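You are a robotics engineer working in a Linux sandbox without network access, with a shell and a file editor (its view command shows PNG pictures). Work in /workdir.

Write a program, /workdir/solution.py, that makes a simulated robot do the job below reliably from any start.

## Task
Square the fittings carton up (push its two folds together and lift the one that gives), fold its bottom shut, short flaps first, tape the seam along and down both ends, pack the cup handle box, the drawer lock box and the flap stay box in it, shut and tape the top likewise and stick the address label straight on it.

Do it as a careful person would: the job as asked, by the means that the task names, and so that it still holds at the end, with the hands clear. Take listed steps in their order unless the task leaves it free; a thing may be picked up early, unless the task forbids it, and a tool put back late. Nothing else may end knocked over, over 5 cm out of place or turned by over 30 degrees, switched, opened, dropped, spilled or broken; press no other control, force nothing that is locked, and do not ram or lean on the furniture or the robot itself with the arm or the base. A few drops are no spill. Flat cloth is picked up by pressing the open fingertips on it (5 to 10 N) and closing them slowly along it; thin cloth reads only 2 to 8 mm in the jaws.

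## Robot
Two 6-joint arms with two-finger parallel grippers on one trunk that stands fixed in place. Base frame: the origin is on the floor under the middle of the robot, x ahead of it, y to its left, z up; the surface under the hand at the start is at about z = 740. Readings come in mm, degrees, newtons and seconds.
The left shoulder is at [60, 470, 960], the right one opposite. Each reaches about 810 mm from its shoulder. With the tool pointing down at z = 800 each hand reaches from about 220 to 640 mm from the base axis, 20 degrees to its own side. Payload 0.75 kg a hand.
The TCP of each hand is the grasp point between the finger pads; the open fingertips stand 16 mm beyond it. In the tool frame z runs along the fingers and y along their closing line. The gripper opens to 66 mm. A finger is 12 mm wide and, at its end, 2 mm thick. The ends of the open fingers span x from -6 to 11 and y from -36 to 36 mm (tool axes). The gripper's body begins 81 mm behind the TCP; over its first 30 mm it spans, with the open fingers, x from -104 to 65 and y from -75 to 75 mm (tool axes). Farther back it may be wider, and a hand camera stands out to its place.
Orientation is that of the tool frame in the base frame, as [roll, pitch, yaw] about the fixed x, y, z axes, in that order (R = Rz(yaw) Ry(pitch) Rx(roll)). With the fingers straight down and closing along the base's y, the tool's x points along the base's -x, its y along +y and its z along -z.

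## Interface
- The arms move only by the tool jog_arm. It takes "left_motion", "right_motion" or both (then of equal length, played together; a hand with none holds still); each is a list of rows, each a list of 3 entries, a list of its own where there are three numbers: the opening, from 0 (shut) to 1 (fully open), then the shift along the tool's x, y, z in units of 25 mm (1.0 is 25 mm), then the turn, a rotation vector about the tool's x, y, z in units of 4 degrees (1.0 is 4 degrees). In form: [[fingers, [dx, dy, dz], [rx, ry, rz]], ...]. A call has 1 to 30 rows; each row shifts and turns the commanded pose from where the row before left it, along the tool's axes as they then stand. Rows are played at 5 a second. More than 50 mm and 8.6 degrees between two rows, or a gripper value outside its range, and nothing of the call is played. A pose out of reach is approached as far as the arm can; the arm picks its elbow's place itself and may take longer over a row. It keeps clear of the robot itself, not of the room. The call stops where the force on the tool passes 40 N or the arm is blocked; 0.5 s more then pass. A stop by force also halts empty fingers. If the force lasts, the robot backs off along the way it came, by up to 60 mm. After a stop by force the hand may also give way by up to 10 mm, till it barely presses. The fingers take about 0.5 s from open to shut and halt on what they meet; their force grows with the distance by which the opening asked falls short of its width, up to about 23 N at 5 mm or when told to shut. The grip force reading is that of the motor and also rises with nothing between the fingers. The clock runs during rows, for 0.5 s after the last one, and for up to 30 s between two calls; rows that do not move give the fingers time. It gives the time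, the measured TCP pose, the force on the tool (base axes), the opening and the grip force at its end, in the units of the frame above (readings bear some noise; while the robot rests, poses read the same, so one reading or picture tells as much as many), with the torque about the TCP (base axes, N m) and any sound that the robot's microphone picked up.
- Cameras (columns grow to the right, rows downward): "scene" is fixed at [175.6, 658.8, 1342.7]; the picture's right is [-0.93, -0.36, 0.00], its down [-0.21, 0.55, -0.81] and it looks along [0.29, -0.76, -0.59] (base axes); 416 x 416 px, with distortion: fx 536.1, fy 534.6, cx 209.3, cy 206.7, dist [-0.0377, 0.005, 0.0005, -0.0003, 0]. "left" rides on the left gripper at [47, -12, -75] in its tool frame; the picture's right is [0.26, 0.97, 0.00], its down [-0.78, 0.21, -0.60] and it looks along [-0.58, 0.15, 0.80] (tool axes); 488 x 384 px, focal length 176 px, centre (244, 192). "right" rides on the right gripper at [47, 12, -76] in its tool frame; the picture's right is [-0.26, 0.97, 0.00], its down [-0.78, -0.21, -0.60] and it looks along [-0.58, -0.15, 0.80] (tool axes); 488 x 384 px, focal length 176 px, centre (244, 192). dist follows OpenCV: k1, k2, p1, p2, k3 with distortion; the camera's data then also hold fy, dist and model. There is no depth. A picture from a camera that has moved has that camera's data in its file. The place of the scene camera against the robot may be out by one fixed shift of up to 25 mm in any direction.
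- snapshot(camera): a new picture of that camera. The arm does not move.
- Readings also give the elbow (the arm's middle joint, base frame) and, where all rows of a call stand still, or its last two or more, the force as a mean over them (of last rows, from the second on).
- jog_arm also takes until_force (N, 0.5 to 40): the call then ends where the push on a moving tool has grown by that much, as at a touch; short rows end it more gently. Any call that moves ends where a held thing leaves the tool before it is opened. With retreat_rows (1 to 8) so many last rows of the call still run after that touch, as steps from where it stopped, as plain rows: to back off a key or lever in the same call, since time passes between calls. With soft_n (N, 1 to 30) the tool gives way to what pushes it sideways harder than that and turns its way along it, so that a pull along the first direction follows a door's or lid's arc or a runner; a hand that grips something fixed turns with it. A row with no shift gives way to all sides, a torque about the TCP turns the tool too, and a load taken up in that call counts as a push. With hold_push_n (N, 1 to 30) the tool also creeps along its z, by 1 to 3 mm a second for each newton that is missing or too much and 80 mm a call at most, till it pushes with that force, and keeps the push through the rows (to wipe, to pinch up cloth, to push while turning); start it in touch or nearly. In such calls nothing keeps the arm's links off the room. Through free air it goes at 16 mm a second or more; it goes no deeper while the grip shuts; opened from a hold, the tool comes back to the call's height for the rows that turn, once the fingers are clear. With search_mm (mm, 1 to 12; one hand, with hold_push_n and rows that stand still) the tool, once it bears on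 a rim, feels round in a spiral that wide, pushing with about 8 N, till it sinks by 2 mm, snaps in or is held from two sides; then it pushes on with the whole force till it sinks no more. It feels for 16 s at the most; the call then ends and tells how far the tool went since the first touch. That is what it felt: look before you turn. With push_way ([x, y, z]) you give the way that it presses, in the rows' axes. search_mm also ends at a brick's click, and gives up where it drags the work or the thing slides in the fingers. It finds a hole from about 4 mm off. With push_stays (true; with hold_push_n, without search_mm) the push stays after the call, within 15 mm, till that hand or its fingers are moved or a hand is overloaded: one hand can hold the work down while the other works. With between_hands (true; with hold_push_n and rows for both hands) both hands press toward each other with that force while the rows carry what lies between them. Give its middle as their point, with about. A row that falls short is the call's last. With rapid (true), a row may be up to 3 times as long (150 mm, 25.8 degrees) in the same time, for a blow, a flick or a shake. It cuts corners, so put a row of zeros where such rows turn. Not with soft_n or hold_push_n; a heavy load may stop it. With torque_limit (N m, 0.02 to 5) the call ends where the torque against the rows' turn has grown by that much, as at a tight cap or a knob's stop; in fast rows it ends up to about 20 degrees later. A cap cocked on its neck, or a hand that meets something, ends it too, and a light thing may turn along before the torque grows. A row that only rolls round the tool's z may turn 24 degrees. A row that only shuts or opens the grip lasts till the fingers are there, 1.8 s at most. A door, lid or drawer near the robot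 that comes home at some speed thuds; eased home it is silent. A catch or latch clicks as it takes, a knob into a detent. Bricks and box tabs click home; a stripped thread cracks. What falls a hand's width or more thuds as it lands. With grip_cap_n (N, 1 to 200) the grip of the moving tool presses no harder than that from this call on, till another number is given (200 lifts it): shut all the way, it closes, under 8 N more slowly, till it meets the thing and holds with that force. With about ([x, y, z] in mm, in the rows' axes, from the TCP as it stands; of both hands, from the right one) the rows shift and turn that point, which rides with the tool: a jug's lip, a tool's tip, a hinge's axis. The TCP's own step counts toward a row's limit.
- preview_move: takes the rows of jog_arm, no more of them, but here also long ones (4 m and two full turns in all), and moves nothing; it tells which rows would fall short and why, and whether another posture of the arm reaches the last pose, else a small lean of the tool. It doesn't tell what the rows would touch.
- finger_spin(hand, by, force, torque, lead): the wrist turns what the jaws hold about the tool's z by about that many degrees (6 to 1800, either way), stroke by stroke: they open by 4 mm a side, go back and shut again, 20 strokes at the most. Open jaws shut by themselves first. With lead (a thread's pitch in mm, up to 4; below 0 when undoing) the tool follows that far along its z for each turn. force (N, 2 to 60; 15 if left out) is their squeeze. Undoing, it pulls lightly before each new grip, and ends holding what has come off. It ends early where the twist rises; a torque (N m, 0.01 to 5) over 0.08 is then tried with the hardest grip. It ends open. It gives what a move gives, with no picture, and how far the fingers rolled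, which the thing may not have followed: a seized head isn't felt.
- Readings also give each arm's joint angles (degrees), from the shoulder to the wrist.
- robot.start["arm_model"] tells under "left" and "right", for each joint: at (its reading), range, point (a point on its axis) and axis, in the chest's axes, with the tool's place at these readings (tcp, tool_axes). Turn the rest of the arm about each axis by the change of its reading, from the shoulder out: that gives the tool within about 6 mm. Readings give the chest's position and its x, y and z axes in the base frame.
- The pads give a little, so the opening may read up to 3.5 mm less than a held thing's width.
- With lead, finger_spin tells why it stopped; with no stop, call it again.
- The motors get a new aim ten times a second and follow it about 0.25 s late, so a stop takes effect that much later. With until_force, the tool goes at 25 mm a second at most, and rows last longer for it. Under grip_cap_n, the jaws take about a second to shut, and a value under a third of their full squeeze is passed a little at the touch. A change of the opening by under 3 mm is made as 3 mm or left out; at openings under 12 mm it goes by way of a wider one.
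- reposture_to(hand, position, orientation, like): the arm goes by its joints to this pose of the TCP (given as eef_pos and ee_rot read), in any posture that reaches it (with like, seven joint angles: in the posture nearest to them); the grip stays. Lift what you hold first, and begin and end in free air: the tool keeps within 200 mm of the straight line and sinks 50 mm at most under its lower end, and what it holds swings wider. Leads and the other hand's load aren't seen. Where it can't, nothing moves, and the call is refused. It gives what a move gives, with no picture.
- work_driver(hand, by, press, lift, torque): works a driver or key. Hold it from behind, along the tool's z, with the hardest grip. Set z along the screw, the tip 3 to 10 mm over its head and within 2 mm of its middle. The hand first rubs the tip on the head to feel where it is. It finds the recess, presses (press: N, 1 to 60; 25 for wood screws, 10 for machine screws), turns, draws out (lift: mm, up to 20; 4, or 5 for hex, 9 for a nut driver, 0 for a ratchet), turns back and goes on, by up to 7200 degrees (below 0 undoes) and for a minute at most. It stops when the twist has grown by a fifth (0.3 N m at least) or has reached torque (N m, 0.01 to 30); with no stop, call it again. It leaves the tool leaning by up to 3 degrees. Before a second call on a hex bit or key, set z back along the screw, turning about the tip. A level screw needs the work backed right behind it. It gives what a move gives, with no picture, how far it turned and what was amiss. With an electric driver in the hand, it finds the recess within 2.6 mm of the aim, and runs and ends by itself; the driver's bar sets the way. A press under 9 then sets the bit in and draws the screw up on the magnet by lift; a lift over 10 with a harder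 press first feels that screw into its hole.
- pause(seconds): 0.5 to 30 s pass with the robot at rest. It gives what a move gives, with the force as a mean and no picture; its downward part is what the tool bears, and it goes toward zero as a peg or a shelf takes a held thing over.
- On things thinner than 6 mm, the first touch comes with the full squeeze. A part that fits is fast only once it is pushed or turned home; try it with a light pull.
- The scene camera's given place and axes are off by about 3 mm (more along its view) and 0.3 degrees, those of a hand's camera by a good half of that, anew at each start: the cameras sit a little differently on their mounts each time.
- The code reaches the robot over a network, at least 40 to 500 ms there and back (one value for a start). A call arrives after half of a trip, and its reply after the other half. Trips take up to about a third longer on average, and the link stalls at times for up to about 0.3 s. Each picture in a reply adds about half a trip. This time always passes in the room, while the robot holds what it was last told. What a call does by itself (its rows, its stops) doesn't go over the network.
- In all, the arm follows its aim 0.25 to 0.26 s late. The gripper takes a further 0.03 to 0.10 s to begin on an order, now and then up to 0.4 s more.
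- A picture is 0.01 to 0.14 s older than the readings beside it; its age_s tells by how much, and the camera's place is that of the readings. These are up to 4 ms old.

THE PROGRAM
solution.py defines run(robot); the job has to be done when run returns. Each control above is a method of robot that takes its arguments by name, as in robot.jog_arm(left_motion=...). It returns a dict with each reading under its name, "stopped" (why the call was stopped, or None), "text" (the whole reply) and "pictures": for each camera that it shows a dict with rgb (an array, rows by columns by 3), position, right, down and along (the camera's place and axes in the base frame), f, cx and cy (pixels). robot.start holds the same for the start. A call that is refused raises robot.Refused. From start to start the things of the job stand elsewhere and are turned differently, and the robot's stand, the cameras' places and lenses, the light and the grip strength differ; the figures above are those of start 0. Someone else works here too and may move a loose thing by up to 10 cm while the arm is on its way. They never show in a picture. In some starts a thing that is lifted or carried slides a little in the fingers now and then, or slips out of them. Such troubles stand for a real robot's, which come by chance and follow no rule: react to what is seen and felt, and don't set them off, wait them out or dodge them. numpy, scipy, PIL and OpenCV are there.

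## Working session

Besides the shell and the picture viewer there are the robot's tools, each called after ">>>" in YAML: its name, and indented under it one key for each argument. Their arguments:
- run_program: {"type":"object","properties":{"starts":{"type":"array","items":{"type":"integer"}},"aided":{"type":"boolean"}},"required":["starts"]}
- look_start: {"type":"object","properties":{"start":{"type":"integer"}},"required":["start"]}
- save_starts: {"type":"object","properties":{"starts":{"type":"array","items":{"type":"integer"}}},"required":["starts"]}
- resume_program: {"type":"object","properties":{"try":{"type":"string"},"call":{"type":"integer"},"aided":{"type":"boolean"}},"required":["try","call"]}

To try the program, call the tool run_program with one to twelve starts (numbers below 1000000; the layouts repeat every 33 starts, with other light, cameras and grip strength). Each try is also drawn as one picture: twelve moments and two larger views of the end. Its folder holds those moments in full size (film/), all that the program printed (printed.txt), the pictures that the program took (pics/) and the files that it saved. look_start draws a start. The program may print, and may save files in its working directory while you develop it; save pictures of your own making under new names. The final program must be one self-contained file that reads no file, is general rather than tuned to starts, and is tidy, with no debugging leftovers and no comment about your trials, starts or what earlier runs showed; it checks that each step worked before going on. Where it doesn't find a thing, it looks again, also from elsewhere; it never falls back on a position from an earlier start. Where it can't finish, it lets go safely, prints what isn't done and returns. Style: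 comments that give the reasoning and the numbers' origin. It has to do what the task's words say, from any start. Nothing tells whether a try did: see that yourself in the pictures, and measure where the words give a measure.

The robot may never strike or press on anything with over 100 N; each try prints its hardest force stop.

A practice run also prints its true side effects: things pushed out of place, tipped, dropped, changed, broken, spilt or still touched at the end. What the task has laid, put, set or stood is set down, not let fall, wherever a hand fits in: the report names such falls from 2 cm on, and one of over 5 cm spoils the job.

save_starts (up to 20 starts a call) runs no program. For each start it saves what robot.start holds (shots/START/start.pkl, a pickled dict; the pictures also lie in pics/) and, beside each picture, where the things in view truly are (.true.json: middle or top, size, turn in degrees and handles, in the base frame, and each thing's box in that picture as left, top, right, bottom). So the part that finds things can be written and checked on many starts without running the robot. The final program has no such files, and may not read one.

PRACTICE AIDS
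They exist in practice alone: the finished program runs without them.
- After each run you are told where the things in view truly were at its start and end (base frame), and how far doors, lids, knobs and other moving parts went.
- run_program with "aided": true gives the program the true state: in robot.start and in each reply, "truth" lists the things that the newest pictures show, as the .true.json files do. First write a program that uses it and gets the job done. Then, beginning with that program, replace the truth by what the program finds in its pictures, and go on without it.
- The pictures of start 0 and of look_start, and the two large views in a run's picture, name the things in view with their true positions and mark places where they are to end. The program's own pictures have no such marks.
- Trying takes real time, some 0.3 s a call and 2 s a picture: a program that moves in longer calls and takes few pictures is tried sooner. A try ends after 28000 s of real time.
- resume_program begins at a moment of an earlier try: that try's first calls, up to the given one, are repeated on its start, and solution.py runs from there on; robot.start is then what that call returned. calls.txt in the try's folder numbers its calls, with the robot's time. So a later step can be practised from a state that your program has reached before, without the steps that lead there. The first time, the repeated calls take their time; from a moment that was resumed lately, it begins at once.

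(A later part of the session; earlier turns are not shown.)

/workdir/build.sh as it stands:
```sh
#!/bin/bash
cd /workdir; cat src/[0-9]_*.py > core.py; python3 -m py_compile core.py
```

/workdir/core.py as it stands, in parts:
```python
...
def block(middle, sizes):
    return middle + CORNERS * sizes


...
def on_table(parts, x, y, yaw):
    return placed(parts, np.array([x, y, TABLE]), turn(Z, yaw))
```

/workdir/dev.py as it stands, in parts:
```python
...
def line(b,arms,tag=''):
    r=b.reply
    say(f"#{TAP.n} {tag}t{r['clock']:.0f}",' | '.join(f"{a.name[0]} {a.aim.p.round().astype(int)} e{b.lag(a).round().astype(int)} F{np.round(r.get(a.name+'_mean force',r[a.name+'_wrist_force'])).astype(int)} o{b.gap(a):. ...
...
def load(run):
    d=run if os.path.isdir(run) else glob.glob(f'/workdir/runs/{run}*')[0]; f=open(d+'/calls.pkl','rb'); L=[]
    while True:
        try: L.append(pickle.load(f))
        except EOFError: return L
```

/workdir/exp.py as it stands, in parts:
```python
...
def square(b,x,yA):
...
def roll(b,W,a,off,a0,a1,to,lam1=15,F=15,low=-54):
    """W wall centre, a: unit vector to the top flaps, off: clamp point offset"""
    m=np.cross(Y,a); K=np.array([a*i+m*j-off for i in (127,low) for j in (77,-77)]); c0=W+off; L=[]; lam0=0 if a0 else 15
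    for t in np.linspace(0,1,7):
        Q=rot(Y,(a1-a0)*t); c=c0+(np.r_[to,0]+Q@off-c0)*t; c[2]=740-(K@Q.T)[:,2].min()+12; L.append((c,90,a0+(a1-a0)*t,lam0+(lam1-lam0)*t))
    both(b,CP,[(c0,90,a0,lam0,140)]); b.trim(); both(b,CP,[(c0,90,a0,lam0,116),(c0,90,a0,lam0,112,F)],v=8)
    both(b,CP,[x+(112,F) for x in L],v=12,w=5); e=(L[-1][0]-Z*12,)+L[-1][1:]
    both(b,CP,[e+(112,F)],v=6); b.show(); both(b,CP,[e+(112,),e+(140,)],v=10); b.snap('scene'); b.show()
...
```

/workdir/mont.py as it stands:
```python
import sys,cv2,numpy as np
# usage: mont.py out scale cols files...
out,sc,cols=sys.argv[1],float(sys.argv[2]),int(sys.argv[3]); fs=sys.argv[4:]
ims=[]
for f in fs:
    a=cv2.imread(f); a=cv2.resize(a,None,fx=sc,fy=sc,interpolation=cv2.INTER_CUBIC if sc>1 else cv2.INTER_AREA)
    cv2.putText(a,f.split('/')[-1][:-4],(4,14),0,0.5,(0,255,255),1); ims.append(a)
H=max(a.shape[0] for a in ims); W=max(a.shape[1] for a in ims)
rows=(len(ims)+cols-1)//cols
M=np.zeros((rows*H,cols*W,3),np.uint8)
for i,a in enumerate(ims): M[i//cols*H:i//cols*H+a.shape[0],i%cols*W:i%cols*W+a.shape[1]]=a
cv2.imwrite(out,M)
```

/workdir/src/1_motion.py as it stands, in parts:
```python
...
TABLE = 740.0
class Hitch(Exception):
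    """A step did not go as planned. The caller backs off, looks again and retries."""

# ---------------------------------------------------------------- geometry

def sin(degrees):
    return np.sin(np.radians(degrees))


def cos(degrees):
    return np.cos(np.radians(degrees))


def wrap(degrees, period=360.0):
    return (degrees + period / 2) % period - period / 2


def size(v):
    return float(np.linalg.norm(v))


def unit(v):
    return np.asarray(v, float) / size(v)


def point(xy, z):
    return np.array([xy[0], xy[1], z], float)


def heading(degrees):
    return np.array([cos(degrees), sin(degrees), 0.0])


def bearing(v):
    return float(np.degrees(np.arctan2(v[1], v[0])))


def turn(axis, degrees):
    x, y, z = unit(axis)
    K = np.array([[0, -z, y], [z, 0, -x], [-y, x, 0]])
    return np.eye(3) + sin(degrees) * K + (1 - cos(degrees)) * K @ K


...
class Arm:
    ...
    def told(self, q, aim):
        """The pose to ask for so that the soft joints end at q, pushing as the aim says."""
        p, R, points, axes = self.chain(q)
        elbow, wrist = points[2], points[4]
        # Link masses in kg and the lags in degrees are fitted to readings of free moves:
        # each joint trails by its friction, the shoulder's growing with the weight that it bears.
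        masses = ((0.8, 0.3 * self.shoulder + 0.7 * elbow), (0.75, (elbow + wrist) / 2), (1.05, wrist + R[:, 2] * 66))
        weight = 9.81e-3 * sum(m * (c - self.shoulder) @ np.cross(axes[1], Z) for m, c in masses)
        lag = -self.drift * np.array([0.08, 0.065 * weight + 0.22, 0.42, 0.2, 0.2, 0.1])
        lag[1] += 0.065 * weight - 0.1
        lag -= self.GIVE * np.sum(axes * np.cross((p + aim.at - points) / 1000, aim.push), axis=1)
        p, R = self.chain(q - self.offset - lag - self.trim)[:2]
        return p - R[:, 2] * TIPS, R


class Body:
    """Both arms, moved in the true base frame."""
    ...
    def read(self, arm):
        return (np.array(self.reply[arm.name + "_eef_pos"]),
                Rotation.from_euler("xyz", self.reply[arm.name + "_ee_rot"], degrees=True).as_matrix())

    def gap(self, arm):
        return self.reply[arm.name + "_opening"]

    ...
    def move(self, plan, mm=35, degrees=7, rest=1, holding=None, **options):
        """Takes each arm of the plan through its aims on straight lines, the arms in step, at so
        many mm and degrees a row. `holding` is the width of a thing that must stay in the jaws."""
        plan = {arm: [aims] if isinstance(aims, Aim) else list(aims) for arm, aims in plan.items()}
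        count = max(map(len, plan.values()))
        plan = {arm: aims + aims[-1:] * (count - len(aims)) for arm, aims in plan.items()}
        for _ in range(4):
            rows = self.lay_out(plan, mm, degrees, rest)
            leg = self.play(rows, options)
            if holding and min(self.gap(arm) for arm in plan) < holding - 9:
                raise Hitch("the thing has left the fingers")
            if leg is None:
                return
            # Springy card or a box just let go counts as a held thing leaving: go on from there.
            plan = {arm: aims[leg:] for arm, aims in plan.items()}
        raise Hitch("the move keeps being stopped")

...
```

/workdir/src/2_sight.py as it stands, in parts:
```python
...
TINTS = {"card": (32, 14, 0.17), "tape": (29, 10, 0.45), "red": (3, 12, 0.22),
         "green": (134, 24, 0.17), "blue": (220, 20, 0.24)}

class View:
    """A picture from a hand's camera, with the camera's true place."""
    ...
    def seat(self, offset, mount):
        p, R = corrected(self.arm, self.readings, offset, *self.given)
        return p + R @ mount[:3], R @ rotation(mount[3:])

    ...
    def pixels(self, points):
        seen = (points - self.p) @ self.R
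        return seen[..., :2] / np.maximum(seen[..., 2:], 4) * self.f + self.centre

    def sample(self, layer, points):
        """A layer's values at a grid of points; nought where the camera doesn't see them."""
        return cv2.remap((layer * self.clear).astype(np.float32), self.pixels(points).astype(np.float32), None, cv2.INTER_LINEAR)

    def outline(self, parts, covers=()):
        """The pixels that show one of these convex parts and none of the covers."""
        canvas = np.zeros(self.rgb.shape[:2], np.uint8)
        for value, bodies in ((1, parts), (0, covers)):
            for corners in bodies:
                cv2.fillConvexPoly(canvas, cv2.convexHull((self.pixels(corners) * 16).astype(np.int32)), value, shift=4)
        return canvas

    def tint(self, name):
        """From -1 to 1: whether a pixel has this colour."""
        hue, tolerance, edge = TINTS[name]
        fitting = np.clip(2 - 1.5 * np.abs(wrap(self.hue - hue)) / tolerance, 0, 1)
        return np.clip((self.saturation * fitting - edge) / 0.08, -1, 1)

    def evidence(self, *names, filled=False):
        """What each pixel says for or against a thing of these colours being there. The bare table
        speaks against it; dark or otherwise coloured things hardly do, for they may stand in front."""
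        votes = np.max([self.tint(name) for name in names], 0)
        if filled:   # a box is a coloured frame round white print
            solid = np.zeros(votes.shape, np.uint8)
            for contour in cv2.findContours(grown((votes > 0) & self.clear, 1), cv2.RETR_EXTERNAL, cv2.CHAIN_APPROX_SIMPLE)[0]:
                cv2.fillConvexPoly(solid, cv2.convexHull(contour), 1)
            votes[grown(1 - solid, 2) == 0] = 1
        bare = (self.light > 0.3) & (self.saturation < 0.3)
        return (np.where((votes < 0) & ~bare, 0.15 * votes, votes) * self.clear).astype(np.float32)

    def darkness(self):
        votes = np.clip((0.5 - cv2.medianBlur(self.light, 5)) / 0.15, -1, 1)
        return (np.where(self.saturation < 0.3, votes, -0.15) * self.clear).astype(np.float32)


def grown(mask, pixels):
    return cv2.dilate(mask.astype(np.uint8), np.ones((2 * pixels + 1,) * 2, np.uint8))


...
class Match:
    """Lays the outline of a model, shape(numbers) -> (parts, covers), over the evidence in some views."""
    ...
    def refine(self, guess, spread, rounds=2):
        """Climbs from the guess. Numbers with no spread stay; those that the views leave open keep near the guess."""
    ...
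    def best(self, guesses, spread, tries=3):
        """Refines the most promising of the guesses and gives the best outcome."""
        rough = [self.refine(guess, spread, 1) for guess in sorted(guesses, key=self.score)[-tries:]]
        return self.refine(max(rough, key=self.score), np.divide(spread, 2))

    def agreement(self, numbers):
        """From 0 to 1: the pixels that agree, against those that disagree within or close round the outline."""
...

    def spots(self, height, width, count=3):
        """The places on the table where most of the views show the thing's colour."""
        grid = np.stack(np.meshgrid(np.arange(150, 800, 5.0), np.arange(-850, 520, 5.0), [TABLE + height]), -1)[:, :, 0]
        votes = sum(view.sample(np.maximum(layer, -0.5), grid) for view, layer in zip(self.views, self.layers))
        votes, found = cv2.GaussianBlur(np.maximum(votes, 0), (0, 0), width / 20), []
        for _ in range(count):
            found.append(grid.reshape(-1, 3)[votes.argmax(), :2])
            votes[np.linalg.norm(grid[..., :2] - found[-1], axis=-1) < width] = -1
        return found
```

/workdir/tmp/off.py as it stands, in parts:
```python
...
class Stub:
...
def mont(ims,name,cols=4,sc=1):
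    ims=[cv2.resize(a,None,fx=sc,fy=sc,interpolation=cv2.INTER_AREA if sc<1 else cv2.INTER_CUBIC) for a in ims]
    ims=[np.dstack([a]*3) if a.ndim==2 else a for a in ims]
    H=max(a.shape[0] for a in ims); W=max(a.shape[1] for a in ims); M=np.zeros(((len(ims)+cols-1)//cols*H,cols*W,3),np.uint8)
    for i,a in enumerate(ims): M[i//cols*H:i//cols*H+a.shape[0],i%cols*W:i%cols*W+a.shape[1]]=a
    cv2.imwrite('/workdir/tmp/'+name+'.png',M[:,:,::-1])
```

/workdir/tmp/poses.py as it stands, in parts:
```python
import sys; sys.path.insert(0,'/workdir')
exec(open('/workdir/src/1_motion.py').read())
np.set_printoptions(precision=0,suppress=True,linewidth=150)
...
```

View /workdir/tmp/m.png

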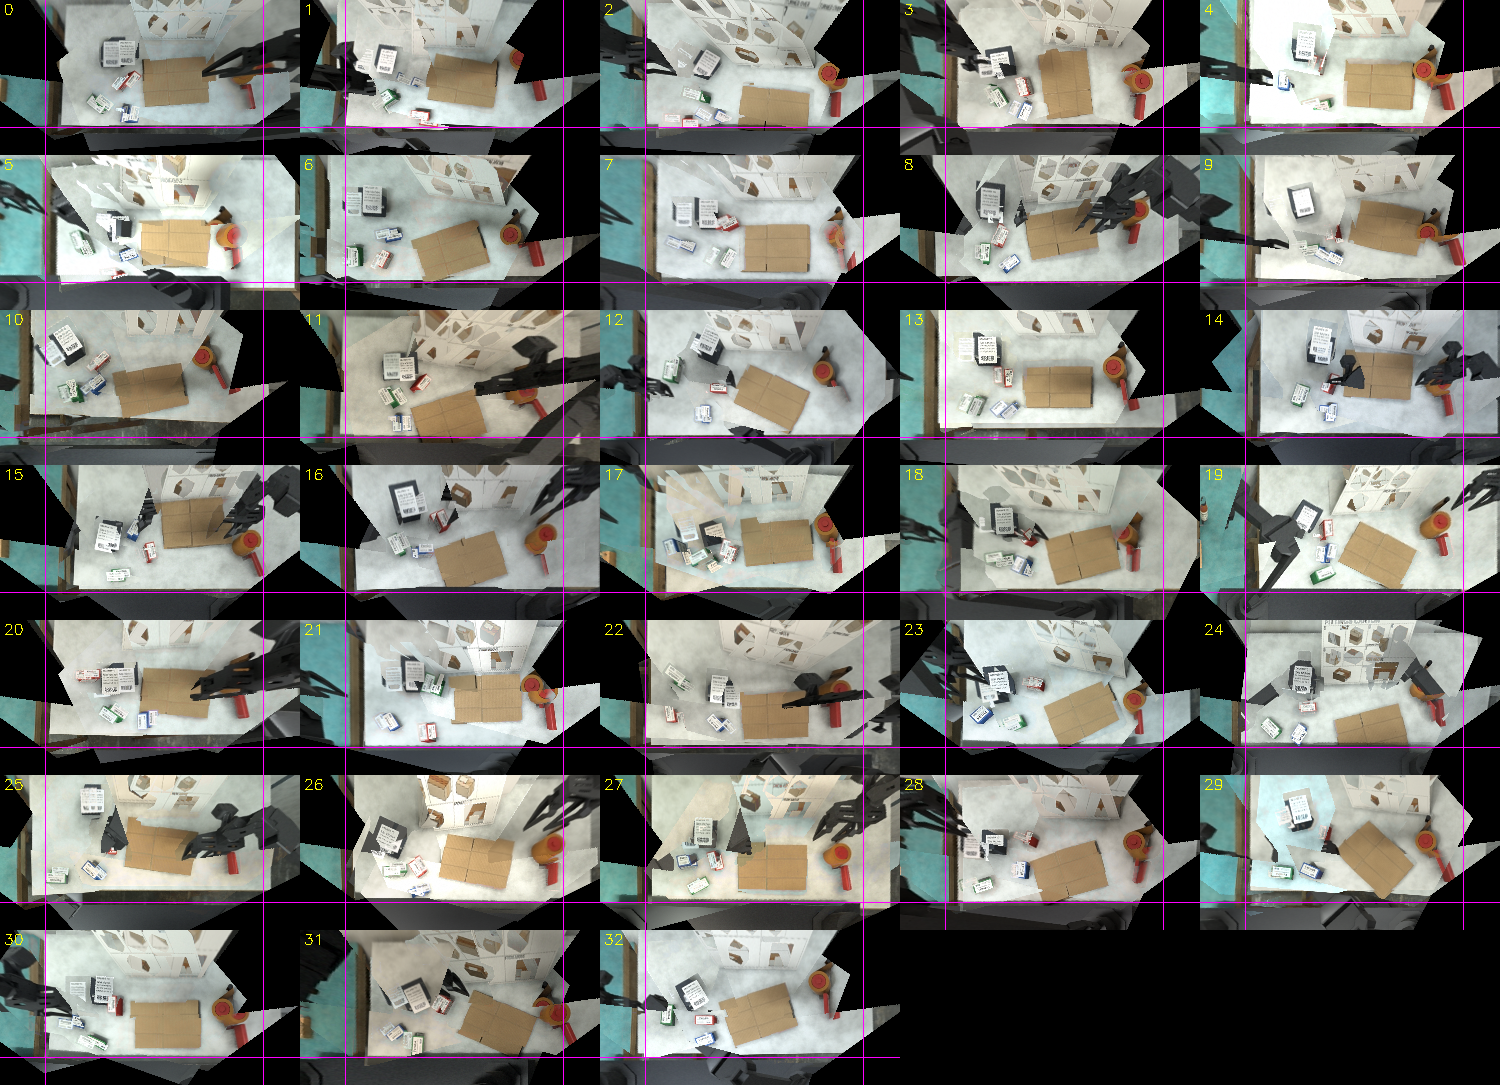

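```bash
cd /workdir/tmp; cat > t12.py <<'E'
from off import *
from scipy.optimize import minimize
BOX={'cup handle box':('green',(100,55,42)),'drawer lock box':('blue',(85,52,40)),'flap stay box':('red',(90,45,35))}
OUT={}; ims=[]
for s in range(33):
    T={}
    for ss in (s,s+33):
      for f in glob.glob(f'/workdir/shots/{ss}/pics/*.true.json'):
        for t in json.load(open(f))['things']: T.setdefault(t['name'],t)
    if 'fittings carton' not in T:
        l,k=[np.array(T['fittings carton '+w+' wall']['centre']) for w in('left','back')]; yw=bearing(k-l); T['fittings carton']=dict(centre=l+heading(yw)*35,yaw=yw)
    t=T['fittings carton']; c=np.array(t['centre'])+heading(t['yaw'])*75
    S=[('card',on_table([block(Z*5,(368,252,10))],*c[:2],t['yaw']))]+[(col,on_table([block(Z*sz[2]/2,sz)],*T[n]['centre'][:2],T[n]['yaw'])) for n,(col,sz) in BOX.items() if n in T]
    st=pickle.load(open(f'/workdir/shots/{s}/start.pkl','rb')); b=Body(Stub(st)); V=[View(st['pictures'][a.name],a,b) for a in b.arms]
    for v in V:
        E=[v.evidence(col,filled=col!='card') for col,_ in S]; sp=np.array([1,0,0,2,2,3.])
        def loss(x):
            o=np.zeros(6); o[[0,3,4,5]]=x; v.p,v.R=v.seat(o*sp,np.zeros(6)); return 20*x@x-sum(float(np.vdot(e,v.outline(p))) for e,(_,p) in zip(E,S))
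        x=np.zeros(4)
        for r in (1,1,.5): x=minimize(loss,x,method='Nelder-Mead',options=dict(initial_simplex=x+r*np.vstack([0*x,np.eye(4)]),xatol=.02,fatol=3)).x
        loss(x)
    def lay(v):
        e=np.clip((v.light-.36)/.1,-1,1); e[(v.saturation>.22)]=-1; e[v.evidence('card','red','green','blue')>0]=0; return (e*v.clear).astype(np.float32)
    m=Match(V,[lay(v) for v in V],lambda x:(on_table([block(np.array([150,-500,0]),(300,1000,0))],*x),))
    x=m.best([(a,c_,0) for a in (190,230,270) for c_ in (300,380,460,520)],(20,20,3),2)
    near=lambda y:x[0]+(y-x[1])*-np.tan(np.radians(x[2]))
    lf=T.get('leaflet'); g=T.get('red tape gun'); fd=T.get('label feeder')
    print(s,'near@-150 %.0f left %.0f yaw %.0f'%(near(-150),x[1],x[2]),'| carton',c[:2].round().astype(int),'| leaflet',lf and (int(lf['centre'][0]-96),int(lf['centre'][1]),int(lf['yaw'])),'| feeder',fd and [int(k) for k in fd['centre'][:2]],'| gun',g and [int(k) for k in g['handles'][0][:2]])
    OUT[s]=(x,T)
pickle.dump(OUT,open('lay2.pkl','wb'))
E
python3 t12.py
```

```text
0 near@-150 219 left 370 yaw 0 | carton [ 458 -262] | leaflet None | feeder [581, 90] | gun None
1 near@-150 218 left 388 yaw -0 | carton [ 450 -207] | leaflet (630, -93, -89) | feeder [556, 223] | gun None
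2 near@-150 188 left 416 yaw 1 | carton [ 293 -269] | leaflet (525, -274, -93) | feeder [527, 104] | gun None
3 near@-150 225 left 376 yaw 2 | carton [ 440 -223] | leaflet (657, -315, -92) | feeder [526, 109] | gun [334, -604]
4 near@-150 196 left 398 yaw -5 | carton [ 429 -285] | leaflet None | feeder None | gun [365, -599]
5 near@-150 219 left 379 yaw 4 | carton [ 405 -268] | leaflet (593, -204, -91) | feeder [476, 20] | gun None
6 near@-150 220 left 526 yaw -0 | carton [ 368 -140] | leaflet None | feeder [612, 270] | gun None
7 near@-150 228 left 360 yaw 6 | carton [ 380 -280] | leaflet None | feeder [531, 90] | gun None
8 near@-150 219 left 476 yaw -0 | carton [ 477 -183] | leaflet None | feeder [575, 183] | gun None
9 near@-150 217 left 348 yaw -0 | carton [ 490 -345] | leaflet None | feeder [594, 127] | gun None
10 near@-150 315 left 383 yaw -1 | carton [ 475 -126] | leaflet None | feeder None | gun None
11 near@-150 201 left 470 yaw 1 | carton [ 302 -105] | leaflet (608, -101, -98) | feeder [569, 201] | gun None
12 near@-150 221 left 423 yaw 0 | carton [ 412 -243] | leaflet None | feeder [661, 81] | gun None
13 near@-150 267 left 479 yaw -0 | carton [ 480 -180] | leaflet None | feeder [631, 190] | gun None
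14 near@-150 218 left 371 yaw -1 | carton [ 538 -267] | leaflet (681, -344, -98) | feeder [647, 57] | gun [368, -624]
15 near@-150 195 left 276 yaw -5 | carton [ 573 -366] | leaflet None | feeder [473, 94] | gun [334, -682]
16 near@-150 217 left 374 yaw 0 | carton [ 361 -241] | leaflet None | feeder [624, 91] | gun [341, -627]
17 near@-150 203 left 371 yaw 0 | carton [ 477 -287] | leaflet None | feeder [490, 79] | gun None
18 near@-150 197 left 312 yaw -3 | carton [ 406 -315] | leaflet None | feeder None | gun None
19 near@-150 212 left 152 yaw -6 | carton [ 389 -276] | leaflet (631, -219, -86) | feeder None | gun [426, -606]
20 near@-150 269 left 422 yaw 0 | carton [ 495 -246] | leaflet None | feeder [534, 94] | gun [411, -561]
21 near@-150 216 left 321 yaw 1 | carton [ 465 -326] | leaflet None | feeder [541, 51] | gun None
22 near@-150 219 left 421 yaw -0 | carton [ 373 -259] | leaflet None | feeder [486, 52] | gun None
23 near@-150 205 left 321 yaw 0 | carton [ 369 -316] | leaflet None | feeder [491, 111] | gun None
24 near@-150 184 left 438 yaw 1 | carton [ 261 -241] | leaflet (539, -175, -88) | feeder [534, 141] | gun [385, -561]
25 near@-150 268 left 524 yaw -0 | carton [ 477 -176] | leaflet None | feeder [724, 192] | gun None
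26 near@-150 211 left 418 yaw 0 | carton [ 428 -245] | leaflet (613, -117, -83) | feeder [498, 212] | gun None
27 near@-150 188 left 392 yaw 1 | carton [ 380 -230] | leaflet (643, -230, -90) | feeder [531, 140] | gun None
28 near@-150 206 left 373 yaw -0 | carton [ 363 -235] | leaflet None | feeder [491, 163] | gun None
29 near@-150 240 left 385 yaw -6 | carton [ 446 -261] | leaflet None | feeder [648, 172] | gun None
30 near@-150 178 left 421 yaw -0 | carton [ 380 -230] | leaflet None | feeder [531, 140] | gun None
31 near@-150 217 left 291 yaw 1 | carton [ 371 -376] | leaflet None | feeder [511, 59] | gun None
32 near@-150 217 left 472 yaw -0 | carton [ 430 -187] | leaflet None | feeder [534, 190] | gun None
```

```bash
cd /workdir; python3 mont.py tmp/m.png 0.8 4 shots/10/pics/000_left.png shots/10/pics/000_right.png shots/10/pics/000_scene.png shots/13/pics/000_scene.png shots/20/pics/000_scene.png shots/25/pics/000_scene.png shots/15/pics/000_scene.png shots/24/pics/000_scene.png
```

```text
(no output)
```

View /workdir/tmp/m.png

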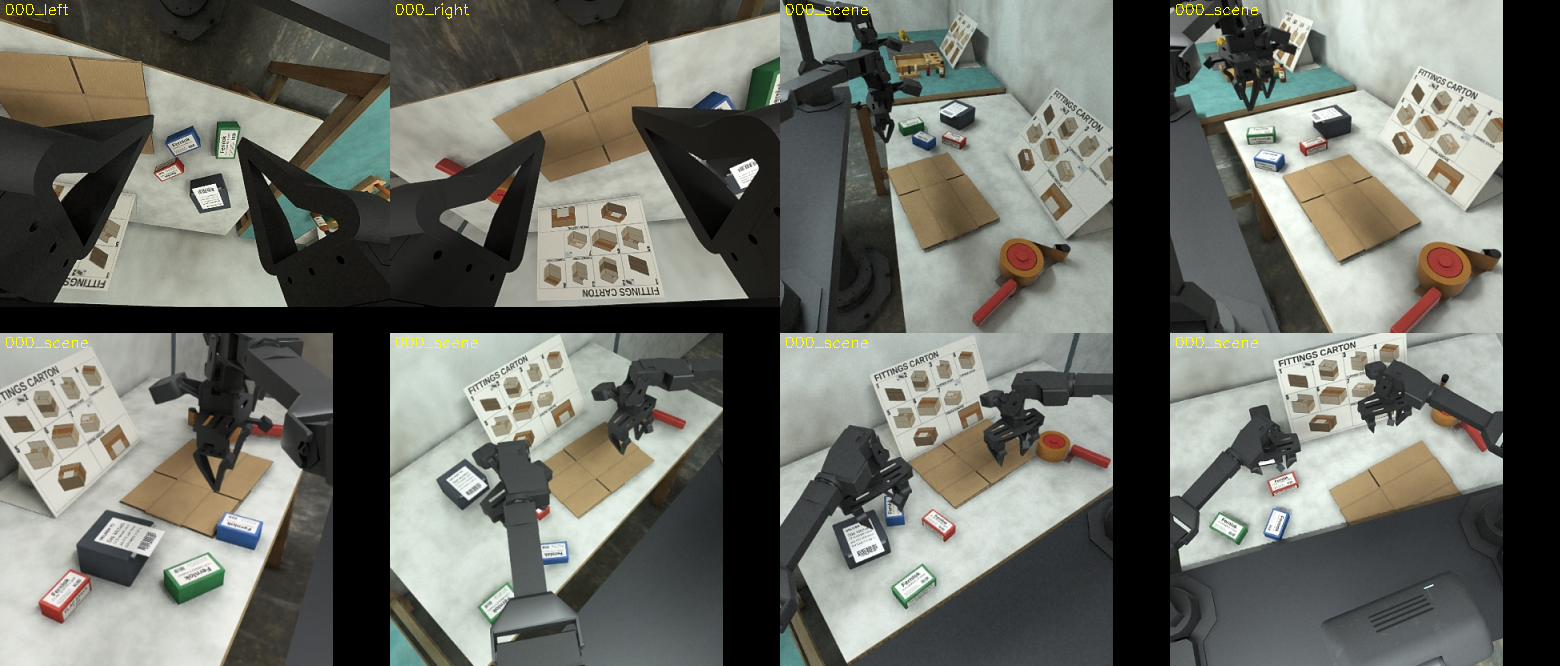

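```bash
cd /workdir
cd tmp; python3 - <<'E'
import pickle,numpy as np
np.set_printoptions(precision=2,suppress=True,linewidth=170)
for r in ('27','30','5','15'):
    E=pickle.load(open(f'../runs/058_start{r}/errs.pkl','rb'))
    for k in (0,1):
        d=np.array([e[k][1] for e in E]); e=np.array([e[k][2] for e in E]); out=[]
        for j in range(6):
            A=np.c_[np.ones(6),d[:,j]]; c=np.linalg.lstsq(A,e[:,j],rcond=None)[0]; out.append('%5.2f%+5.2fd(%.2f)'%(*c,np.std(e[:,j]-A@c)))
        print(r.rjust(2),k,*out)
E
```

```text
27 0  0.03+0.13d(0.04)  0.01+0.11d(0.09)  0.14+0.14d(0.21)  0.27+0.17d(0.19) -0.01+0.12d(0.23) -0.12+0.07d(0.17)
27 1 -0.03+0.03d(0.06) -0.04+0.19d(0.10)  0.12-0.13d(0.12)  0.41+0.25d(0.27) -0.10+0.03d(0.24) -0.10+0.06d(0.32)
30 0  0.08+0.13d(0.08)  0.05+0.05d(0.14) -0.09-0.03d(0.27)  0.10+0.34d(0.32)  0.02+0.05d(0.16)  0.03+0.12d(0.25)
30 1 -0.29-0.06d(0.14) -0.01+0.03d(0.21)  0.22-0.18d(0.11)  0.69+0.23d(0.24) -0.18+0.05d(0.22) -0.53-0.10d(0.28)
 5 0 -0.06+0.07d(0.15) -0.36-0.06d(0.16)  0.06-0.28d(0.26)  0.17+0.24d(0.32)  0.07-0.20d(0.25) -0.14+0.19d(0.25)
 5 1 -0.06+0.00d(0.25) -0.23+0.12d(0.16)  0.18-0.09d(0.08)  0.26+0.31d(0.35) -0.05-0.02d(0.10) -0.21+0.11d(0.42)
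15 0 -0.15+0.10d(0.12) -0.21+0.09d(0.19)  0.09-0.31d(0.16)  0.35+0.29d(0.32) -0.01-0.08d(0.17) -0.45+0.07d(0.43)
15 1  0.18-0.03d(0.11) -0.00+0.16d(0.17) -0.06-0.11d(0.09)  0.33+0.13d(0.16)  0.21-0.06d(0.25) -0.10-0.04d(0.19)
```

```bash
cd /workdir; cat > src/3_things.py <<'E'


# ---------------------------------------------------------------- the things and their shapes

CORNERS = np.array(list(product((-0.5, 0.5), repeat=3)))
RING = np.array([(cos(a), sin(a), z) for a in range(0, 360, 15) for z in (-0.5, 0.5)])
BOXES = {"blue": (85, 52, 40), "red": (90, 45, 35), "green": (100, 55, 42)}   # in the order of packing
BOX_NAMES = {"blue": "drawer lock box", "red": "flap stay box", "green": "cup handle box"}


def placed(parts, p, R):
    return [p + corners @ R.T for corners in parts]


class Block(NamedTuple):
    """A cuboid that stands on the table, its length along the yaw."""
    x: float
    y: float
    yaw: float
    length: float
    width: float
    height: float

    def at(self, along=0.0, across=0.0, z=TABLE):
        return point(self, z) + heading(self.yaw) * along + heading(self.yaw + 90) * across

    def corners(self):
        return self.at(z=TABLE + self.height / 2) + CORNERS * self[3:] @ turn(Z, self.yaw).T

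    def rim(self):
        """Points round its foot."""
        return np.array([self.at(a * self.length, b * self.width) for side in (-0.5, 0.5)
                         for share in np.linspace(-0.5, 0.5, 9) for a, b in ((side, share), (share, side))])

    def distance(self, points):
        beyond = np.abs((points - self.at(z=TABLE + self.height / 2)) @ turn(Z, self.yaw)) - np.divide(self[3:], 2)
        return float(np.linalg.norm(np.maximum(beyond, 0), axis=-1).min())


def hand(aim):
    """Points on the outside of the fingers, the rail and the two cameras."""
    fingers = [(x * (8 + 0.35 * back), y * (aim.gap / 2 + 3 + 0.4 * back), -back)
               for back in range(0, 73, 8) for x in (-1, 0, 1) for y in (-1, 1)]
    rest = [*product((0, 43), range(-75, 76, 25), [-97]), *product((65,), (-25, 25), [-97]),
            *product((-104,), (-22, 22), (-116, -156))]
    return aim.p + np.array(fingers + rest) @ aim.R.T


# The carton's walls are 220 and 150 long and 101 high; the flaps are 76 deep and the board 3 thick.
LONG, SHORT, FLAP = 220.0, 150.0, 76.0
HINGE_LONG, HINGE_SHORT = 50.5, 47.0   # from the walls' middle
STRAIGHT, SHUT = (0, 0, 0), (90, 90, 90)


def carton_parts(shear, upper, lower):
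    """Walls and flaps round the z axis, the long walls along x. Shear is the angle at the first fold:
    0 flat, 90 square. upper and lower tell how far the short flaps and each long one are folded."""
    slant = SHORT * heading(180 - shear)
    folds = np.array([X * LONG, X * LONG + slant, slant, 0 * X]) - (X * LONG + slant) / 2
    parts = []
    for k in range(4):
        a, b = folds[k], folds[(k + 1) % 4]
        along = unit(b - a)
        out, hinge = np.array([along[1], -along[0], 0]), HINGE_LONG if k % 2 else HINGE_SHORT
        middle, length = (a + b) / 2 + 1.5 * out, size(b - a)
        parts.append(middle + CORNERS @ [along * (length + 3), out * 3, Z * 2 * hinge])
        for up, angles in ((Z, upper), (-Z, lower)):
            angle = angles[(0, 1, 0, 2)[k]]
            way, face = up * cos(angle) - out * sin(angle), out * cos(angle) + up * sin(angle)
            parts.append(middle + up * hinge + way * FLAP / 2 + CORNERS @ [along * (length - 4), face * 3, way * FLAP])
    return parts


class Carton(NamedTuple):
    """The carton, with its long walls along the yaw. It stands with one end up, or it lies on a long
    wall: then `upper` is the end that points away from the robot when the yaw is 90."""
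    x: float
    y: float
    yaw: float
    shear: float = 90.0
    short: float = 0.0        # how far the upper flaps are folded
    long_left: float = 0.0
    long_right: float = 0.0
    lying: float = 0.0
    lower_shut: float = 0.0

    @property
    def u(self):
        return heading(self.yaw)

    @property
    def n(self):
        return heading(self.yaw - 90)

    @property
    def middle(self):
        """The middle of the walls."""
        if self.lying:
            return point(self, TABLE + 3.5 + SHORT / 2 * sin(self.shear))
        return point(self, TABLE + (52.5 if self.lower_shut else 126.0))

    def parts(self):
        R = np.column_stack([self.u, Z, self.n]) if self.lying else turn(Z, self.yaw)
        return placed(carton_parts(self.shear, self[4:7], SHUT if self.lower_shut else STRAIGHT), self.middle, R)

    def put(self, xy, yaw):
        return self._replace(x=xy[0], y=xy[1], yaw=yaw)


# The tape gun in its own axes: from the handle's middle, x to the head, y to the side of the roll.
GUN = [CORNERS * (128, 18, 30) + (3, 0, 0), RING * (52, 52, 48) + (129, 24, 0)]
ROLLER = np.array([236.0, -32.5, 0])


class Gun(NamedTuple):
    """The tape gun on the table; `side` is 1 with the roll on its left, -1 when it is turned over."""
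    x: float
    y: float
    yaw: float
    side: float = 1.0

    def pose(self):
        return point(self, TABLE + 29), turn(Z, self.yaw) @ np.diag([1, self.side, self.side])


def feeder_shape(numbers):
    """The dark feeder, 118 by 120 and 73 high, hidden in part by the label that sticks out at its front."""
    feeder = Block(*numbers, 116, 118, 73)
    return [feeder.corners()], [feeder.at(-26, 0, 815.5) + CORNERS * (114, 76, 0) @ turn(Z, feeder.yaw).T]


# ---------------------------------------------------------------- finding them

def find_table(views):
    """The table's near edge (x) and left edge (y): beyond them it is dark or coloured."""
    layers = []
    for view in views:
        pale = np.where(view.saturation > 0.22, -1, np.clip((view.light - 0.36) / 0.1, -1, 1))
        layers.append((pale * (view.evidence("card", *BOXES) <= 0) * view.clear).astype(np.float32))
    match = Match(views, layers, lambda edge: ([Block(edge[0] + 100, edge[1] - 400, 0, 200, 800, 0).corners()],))
    return match.best(product(range(150, 360, 40), range(250, 560, 50)), (20, 20))


def find_feeder(views, near=None):
    match = Match(views, [view.darkness() for view in views], feeder_shape)
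    places = [near] if near is not None else match.spots(40, 110, 6, (400, 800), (-100, 350))
    numbers = match.best([(*xy[:2], yaw) for xy in places for yaw in range(-45, 46, 15)], (10, 10, 8), 5)
    demand(match.agreement(numbers) > 0.45, "the label feeder isn't to be seen")
    return Block(*numbers, 118, 120, 75)


def find_box(views, colour, near=None):
    """A box on any of its faces; close to `near`, if that is given."""
    length, width, height = BOXES[colour]
    match = Match(views, [view.evidence(colour, filled=True) for view in views], lambda box: ([Block(*box).corners()],))
    if near:
        found = [match.refine(near, (6, 6, 6, 0, 0, 0))]
    else:
        faces = ((length, width, height), (length, height, width), (width, height, length))
        found = [match.best([(*xy, yaw, *face) for yaw in range(0, 180, 30)], (8, 8, 15, 0, 0, 0), 2)
                 for xy in match.spots(20, 60) for face in faces]
    box = max(found, key=match.agreement)
    demand(match.agreement(box) > 0.6, f"the {BOX_NAMES[colour]} isn't to be seen")
    return Block(*box)


def find_gun(views, near=None):
    match = Match(views, [view.evidence("red", "tape") for view in views], lambda gun: (placed(GUN, *Gun(*gun).pose()),))
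    if near:
        gun = match.refine(near, (6, 6, 3, 0))
    else:   # the roll is what shows most
        gun = match.best([(*(xy - heading(yaw)[:2] * 125), yaw, side) for xy in match.spots(30, 100)
                          for yaw in range(0, 360, 20) for side in (1, -1)], (15, 15, 8, 0), 6)
    demand(match.agreement(gun) > 0.7, "the tape gun isn't to be seen")
    return Gun(gun[0], gun[1], wrap(gun[2]), gun[3])


def find_carton(views, *expected):
    """The carton in one of the expected states, near its expected place or else anywhere."""
    match = Match(views, [view.evidence("card") for view in views], lambda carton: (Carton(*carton).parts(),))

    def spread(carton):   # only long flaps that have been creased and aren't taped can stand at any angle
        loose = 8 * (10 < carton.long_left < 80)
        return 8, 8, 4, 0 if carton.lower_shut or carton.long_left > 80 else 4, 0, loose, loose, 0, 0

    found = [match.refine(carton, spread(carton)) for carton in expected]
    if max(map(match.agreement, found)) < 0.9:
        found += [match.best([carton.put(xy, carton.yaw + by) for xy in match.spots(40, 200, 2) for by in range(-90, 90, 20)],
                             np.multiply(spread(carton), 2)) for carton in expected]
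    carton = max(found, key=match.agreement)
    demand(match.agreement(carton) > 0.8, "the carton isn't to be seen as it should be")
    return Carton(*carton)


def find_flat_carton(views):
    """The flat carton, its yaw towards the fold that has the short wall on top. The outline is the same
    either way round; the slots between the flaps, 150 from that fold, tell which."""
    carton = find_carton(views, Carton(400, -250, 90, shear=3, lying=1))

    def slots(side):
        grid = np.array([[point(carton, 751) + carton.u * side * along + carton.n * across for along in range(25, 46)]
                         for across in (*range(-120, -60, 4), *range(60, 120, 4))])
        lights = [view.sample(view.light, grid) for view in views]
        return np.mean([1 - row.min() / np.median(row) for light in lights for row in light if row.min() > 0])

    return carton if slots(1) > slots(-1) else carton._replace(yaw=carton.yaw + 180)
E
python3 - <<'E'
s=open('src/2_sight.py').read()
s=s.replace('''    def spots(self, height, width, count=3):
        """The places on the table where most of the views show the thing's colour."""
        grid = np.stack(np.meshgrid(np.arange(150, 800, 5.0), np.arange(-850, 520, 5.0), [TABLE + height]), -1)[:, :, 0]''','''    def spots(self, height, width, count=3, xs=(150, 800), ys=(-850, 520)):
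        """The places on the table where most of the views show the thing's colour."""
        grid = np.stack(np.meshgrid(np.arange(*xs, 5.0), np.arange(*ys, 5.0), [TABLE + height]), -1)[:, :, 0]''')
open('src/2_sight.py','w').write(s)
s=open('src/1_motion.py').read()
s=s.replace('''

# ---------------------------------------------------------------- geometry''','''

def demand(condition, trouble):
    if not condition:
        raise Hitch(trouble)


# ---------------------------------------------------------------- geometry''')
s=s.replace("0.42, 0.2, 0.2, 0.1])","0.45, 0.0, 0.2, 0.1])")
s=s.replace('''            if holding and min(self.gap(arm) for arm in plan) < holding - 9:
                raise Hitch("the thing has left the fingers")''','''            demand(not holding or min(map(self.gap, plan)) > holding - 9, "the thing has left the fingers")''')
open('src/1_motion.py','w').write(s)
E
./build.sh; cd tmp; cat > t4.py <<'E'
from off import *
import core
np.set_printoptions(precision=1)
NM=BOX_NAMES
_ag=Match.agreement; last=[0]
def ag(s,x): last[0]=_ag(s,x); return last[0]
Match.agreement=ag; core.demand=lambda c,t: c or print('   !!',t)
for run in sys.argv[1:]:
    b,V=pickle.load(open(run+'.pkl','rb')); T=V[-1].truth; V=V[2:]; VL=[v for v in V if v.arm is b.left]; VR=[v for v in V if v.arm is b.right]; t0=time.time()
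    def p(n,*a): 
        global t0; print('  ',n,*a,'ag %.2f %.1fs'%(last[0],time.time()-t0)); t0=time.time()
    print(run); p('table',find_table(V))
    for c in BOXES: x=find_box(VL,c); t=T[NM[c]]; p(c,np.subtract(x[:2],t['centre'][:2]),'%.1f'%wrap(x[2]-t['yaw'],180),x.height)
    x=find_feeder(VL); t=T['label feeder']; p('feeder',np.subtract(x[:2],t['centre'][:2]),'%.1f'%wrap(x[2]-t['yaw']-90))
    x=find_gun(VR); t=T['red tape gun']; p('gun',np.subtract(x[:2],t['handles'][0][:2]),'%.1f'%wrap(x[2]-t['yaw']),x.side)
    x=find_flat_carton(VR); t=T['fittings carton']; c=np.array(t['centre'])+heading(t['yaw'])*75; p('flat',np.subtract(x[:2],c[:2]),'%.1f %.1f'%(wrap(x[2]-t['yaw']-180),x.shear))
E
python3 t4.py 058_start27 058_start30 058_start5 058_start15
```

```text
058_start27
   table [209.5 299.5] ag 0.00 0.6s
   blue [-3.2  1.5] -1.3 40.0 ag 0.88 1.2s
   red [-2.  -0.2] 0.1 35.0 ag 0.91 0.9s
   green [-3.7  0.2] 0.3 42.0 ag 0.88 1.0s
   !! the label feeder isn't to be seen
   feeder [ 370.5 -266.6] -38.9 ag 0.17 0.3s
   gun [-1.5 -0.6] -0.2 1.0 ag 0.94 0.3s
   flat [-2.9  2.7] -0.2 3.2 ag 1.00 0.3s
058_start30
   table [362.4 313.6] ag 1.00 0.4s
   blue [ 2.4 -0.3] -1.1 40.0 ag 0.93 1.0s
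   red [ 1.9 -1.2] -0.1 35.0 ag 0.81 0.9s
   green [ 1.4 -1.6] -0.1 42.0 ag 0.96 1.0s
   !! the label feeder isn't to be seen
   feeder [ 368.7 -197.2] -21.1 ag 0.14 0.3s
   gun [ 4.1 -0.1] 0.5 1.0 ag 0.96 0.3s
   flat [ 1.  -0.5] 0.1 1.2 ag 0.99 0.3s
058_start5
   table [214.2 365.1] ag 0.99 0.4s
   blue [-2.5 -4.9] -1.6 40.0 ag 0.94 1.1s
   red [-3.4 -2.8] -0.8 35.0 ag 0.96 0.9s
   green [ 1. -5.] -1.4 42.0 ag 0.95 1.0s
   feeder [-3.  -6.7] -0.7 ag 0.81 0.3s
   gun [-11.8  -3.8] -0.3 1.0 ag 0.96 0.3s
   flat [-8.  -4.9] -1.4 1.4 ag 0.99 0.3s
058_start15
   table [243.  267.3] ag 0.99 0.5s
   !! the drawer lock box isn't to be seen
   blue [ 6.4 -6.1] -1.0 40.0 ag 0.53 0.9s
   red [ 4.5 -8. ] -0.5 35.0 ag 0.79 0.9s
   green [ 4. -3.] -1.2 42.0 ag 0.95 1.0s
   feeder [-138.7  233.8] -82.1 ag 0.65 0.3s
   gun [ 0.4 -2.3] -0.6 1.0 ag 0.95 0.3s
   flat [ 2.7 -5.3] -0.9 1.6 ag 0.99 0.4s
```

```bash
cd /workdir/tmp; cat > t13.py <<'E'
from off import *
b,V=pickle.load(open('058_start15.pkl','rb')); VL=[v for v in V[2:] if v.arm is b.left]; ims=[]
t=V[-1].truth['drawer lock box']
for v in VL[:6]:
    c=v.pixels(np.array(t['centre'])).astype(int); a=np.pad(v.rgb,((60,60),(60,60),(0,0))); e=np.pad(v.evidence('blue',filled=True),60); sl=np.s_[c[1]:c[1]+120,c[0]:c[0]+120]
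    ims.append(np.vstack([a[sl],np.dstack([(e[sl]*127+127).astype(np.uint8)]*3)]))
mont(ims,'m',6,2)
E
python3 t13.py
```

```text
(no output)
```

View /workdir/tmp/m.png

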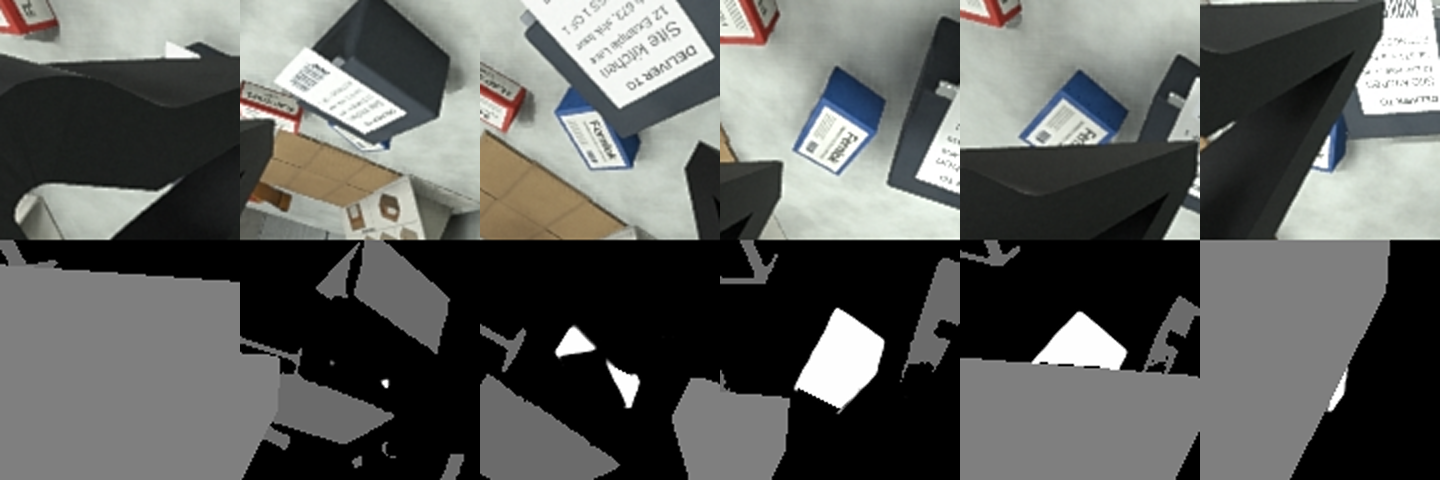

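```bash
cd /workdir; python3 - <<'E'
s=open('src/2_sight.py').read()
s=s.replace('"blue": (220, 20, 0.24)','"blue": (220, 20, 0.17)')
s=s.replace('def evidence(self, *names, filled=False):','def evidence(self, *names, filled=False, behind=()):')
s=s.replace('''        votes = np.max([self.tint(name) for name in names], 0)
''','''        votes, clear = np.max([self.tint(name) for name in names], 0), self.clear & (grown(self.outline(behind), 3) == 0)
''')
s=s.replace("grown((votes > 0) & self.clear, 1)","grown((votes > 0) & clear, 2)").replace("grown(1 - solid, 2) == 0","grown(1 - solid, 3) == 0")
s=s.replace("bare = (self.light > 0.3) &","bare = (self.light > 0.42) &").replace("0.15 * votes, votes) * self.clear)","0.15 * votes, votes) * clear)")
s=s.replace("grid = np.stack(np.meshgrid(np.arange(*xs, 5.0), np.arange(*ys, 5.0), [TABLE + height]), -1)[:, :, 0]","grid = level_grid(xs, ys, TABLE + height)")
s=s.replace('''def grown(''','''def level_grid(xs, ys, z):
    return np.stack(np.meshgrid(np.arange(*xs, 5.0), np.arange(*ys, 5.0), [z]), -1)[:, :, 0]


def grown(''')
open('src/2_sight.py','w').write(s)
s=open('src/3_things.py').read()
a=s.index('def find_table'); b=s.index('def find_gun')
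s=s[:a]+'''def find_table(views):
    """The table's near edge (x) and left edge (y): beyond them it is dark or coloured."""
    grid, votes = level_grid((130, 560), (-450, 600), TABLE), 0
    for view in views:
        pale = np.where(view.saturation > 0.22, -1, np.clip((view.light - 0.33) / 0.1, -1, 1))
        votes += view.sample(pale * (view.evidence("card", *BOXES) <= 0), grid)
    votes = np.clip(votes, -1, 1)
    near = np.cumsum(votes[:140].sum(0)).argmin()
    left = np.cumsum(votes[:, near:].sum(1)).argmax()
    return grid[left, near, :2]


def find_feeder(views, xs, ys):
    match = Match(views, [view.darkness() for view in views], feeder_shape)
    numbers = max((match.best([(*xy, yaw) for yaw in range(-45, 46, 15)], (10, 10, 8), 2)
                   for xy in match.spots(45, 110, 4, xs, ys)), key=match.agreement)
    demand(match.agreement(numbers) > 0.5, "the label feeder isn't to be seen")
    return Block(*numbers, 118, 120, 75)


def find_box(views, colour, feeder, near=None):
    """A box on any of its faces; close to `near`, if that is given."""
    length, width, height = BOXES[colour]
    behind = np.concatenate(feeder_shape(feeder[:3]))
    match = Match(views, [view.evidence(colour, filled=True, behind=behind) for view in views], lambda box: ([Block(*box).corners()],))
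    if near:
        found = [match.refine(near, (6, 6, 6, 0, 0, 0))]
    else:
        faces = ((length, width, height), (length, height, width), (width, height, length))
        found = [match.best([(*xy, yaw, *face) for yaw in range(0, 180, 30)], (8, 8, 15, 0, 0, 0), 2)
                 for xy in match.spots(20, 60) for face in faces]
    box = max(found, key=match.agreement)
    demand(match.agreement(box) > 0.6, f"the {BOX_NAMES[colour]} isn't to be seen")
    return Block(*box)


'''+s[b:]
open('src/3_things.py','w').write(s)
s=open('tmp/t4.py').read()
s=s.replace("print(run); p('table',find_table(V))","print(run); e=find_table(V); p('table',e); fd=find_feeder(VL,(e[0]+150,780),(-100,e[1]-40))").replace("find_box(VL,c)","find_box(VL,c,fd)").replace("x=find_feeder(VL);","x=fd;")
open('tmp/t4.py','w').write(s)
E
./build.sh; cd tmp; python3 t4.py 058_start27 058_start30 058_start5 058_start15 | grep -v 'gun\|flat'
```

```text
058_start27
   table [145. 425.] ag 0.00 0.1s
   blue [-2.4  2.5] -1.3 40.0 ag 0.93 1.7s
   red [-2.  -0.2] -0.1 35.0 ag 0.91 0.9s
   green [-3.7  0.2] 0.5 42.0 ag 0.89 1.0s
   feeder [-0.4  0.6] 0.0 ag 0.89 0.0s
058_start30
   table [150. 420.] ag 1.00 0.1s
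   blue [ 2.4 -0.8] -1.1 40.0 ag 0.95 2.0s
   red [ 2.1 -0.8] 0.6 35.0 ag 0.89 1.0s
   green [ 1.8 -1.7] 0.4 42.0 ag 0.96 1.3s
   feeder [ 0.6 -0.7] -0.0 ag 0.96 0.0s
058_start5
   table [145. 365.] ag 1.00 0.1s
   blue [-2.7 -4.4] -1.7 40.0 ag 0.96 2.0s
   red [-3.4 -2.8] -0.8 35.0 ag 0.96 1.1s
   green [ 0.9 -5.1] -1.4 42.0 ag 0.97 1.2s
   feeder [-2.9 -6.7] -0.6 ag 0.97 0.0s
058_start15
   table [150. 265.] ag 0.99 0.1s
   blue [ 6.2 -5.6] -0.7 40.0 ag 0.74 1.8s
   red [ 4.5 -7.7] -0.2 35.0 ag 0.79 1.1s
   green [ 3.9 -2.9] -1.2 42.0 ag 0.95 1.2s
   feeder [ 6.8 -4.7] -0.2 ag 0.95 0.0s
```

```bash
cd /workdir/tmp; cat > t14.py <<'E'
from off import *
ims=[]
for r in ('058_start5','058_start15','058_start27'):
    b,V=pickle.load(open(r+'.pkl','rb'))
    for v in V[:2]:
        a=(255*(v.rgb/255.)**.7).astype(np.uint8)
        for x in (150,220): cv2.line(a,*[tuple(map(int,v.pixels(np.array([x,y,740.])))) for y in (-350,250)],(255,0,255))
        ims.append(a[:170])
mont(ims,'m',2,1.3)
E
python3 t14.py
```

```text
(no output)
```

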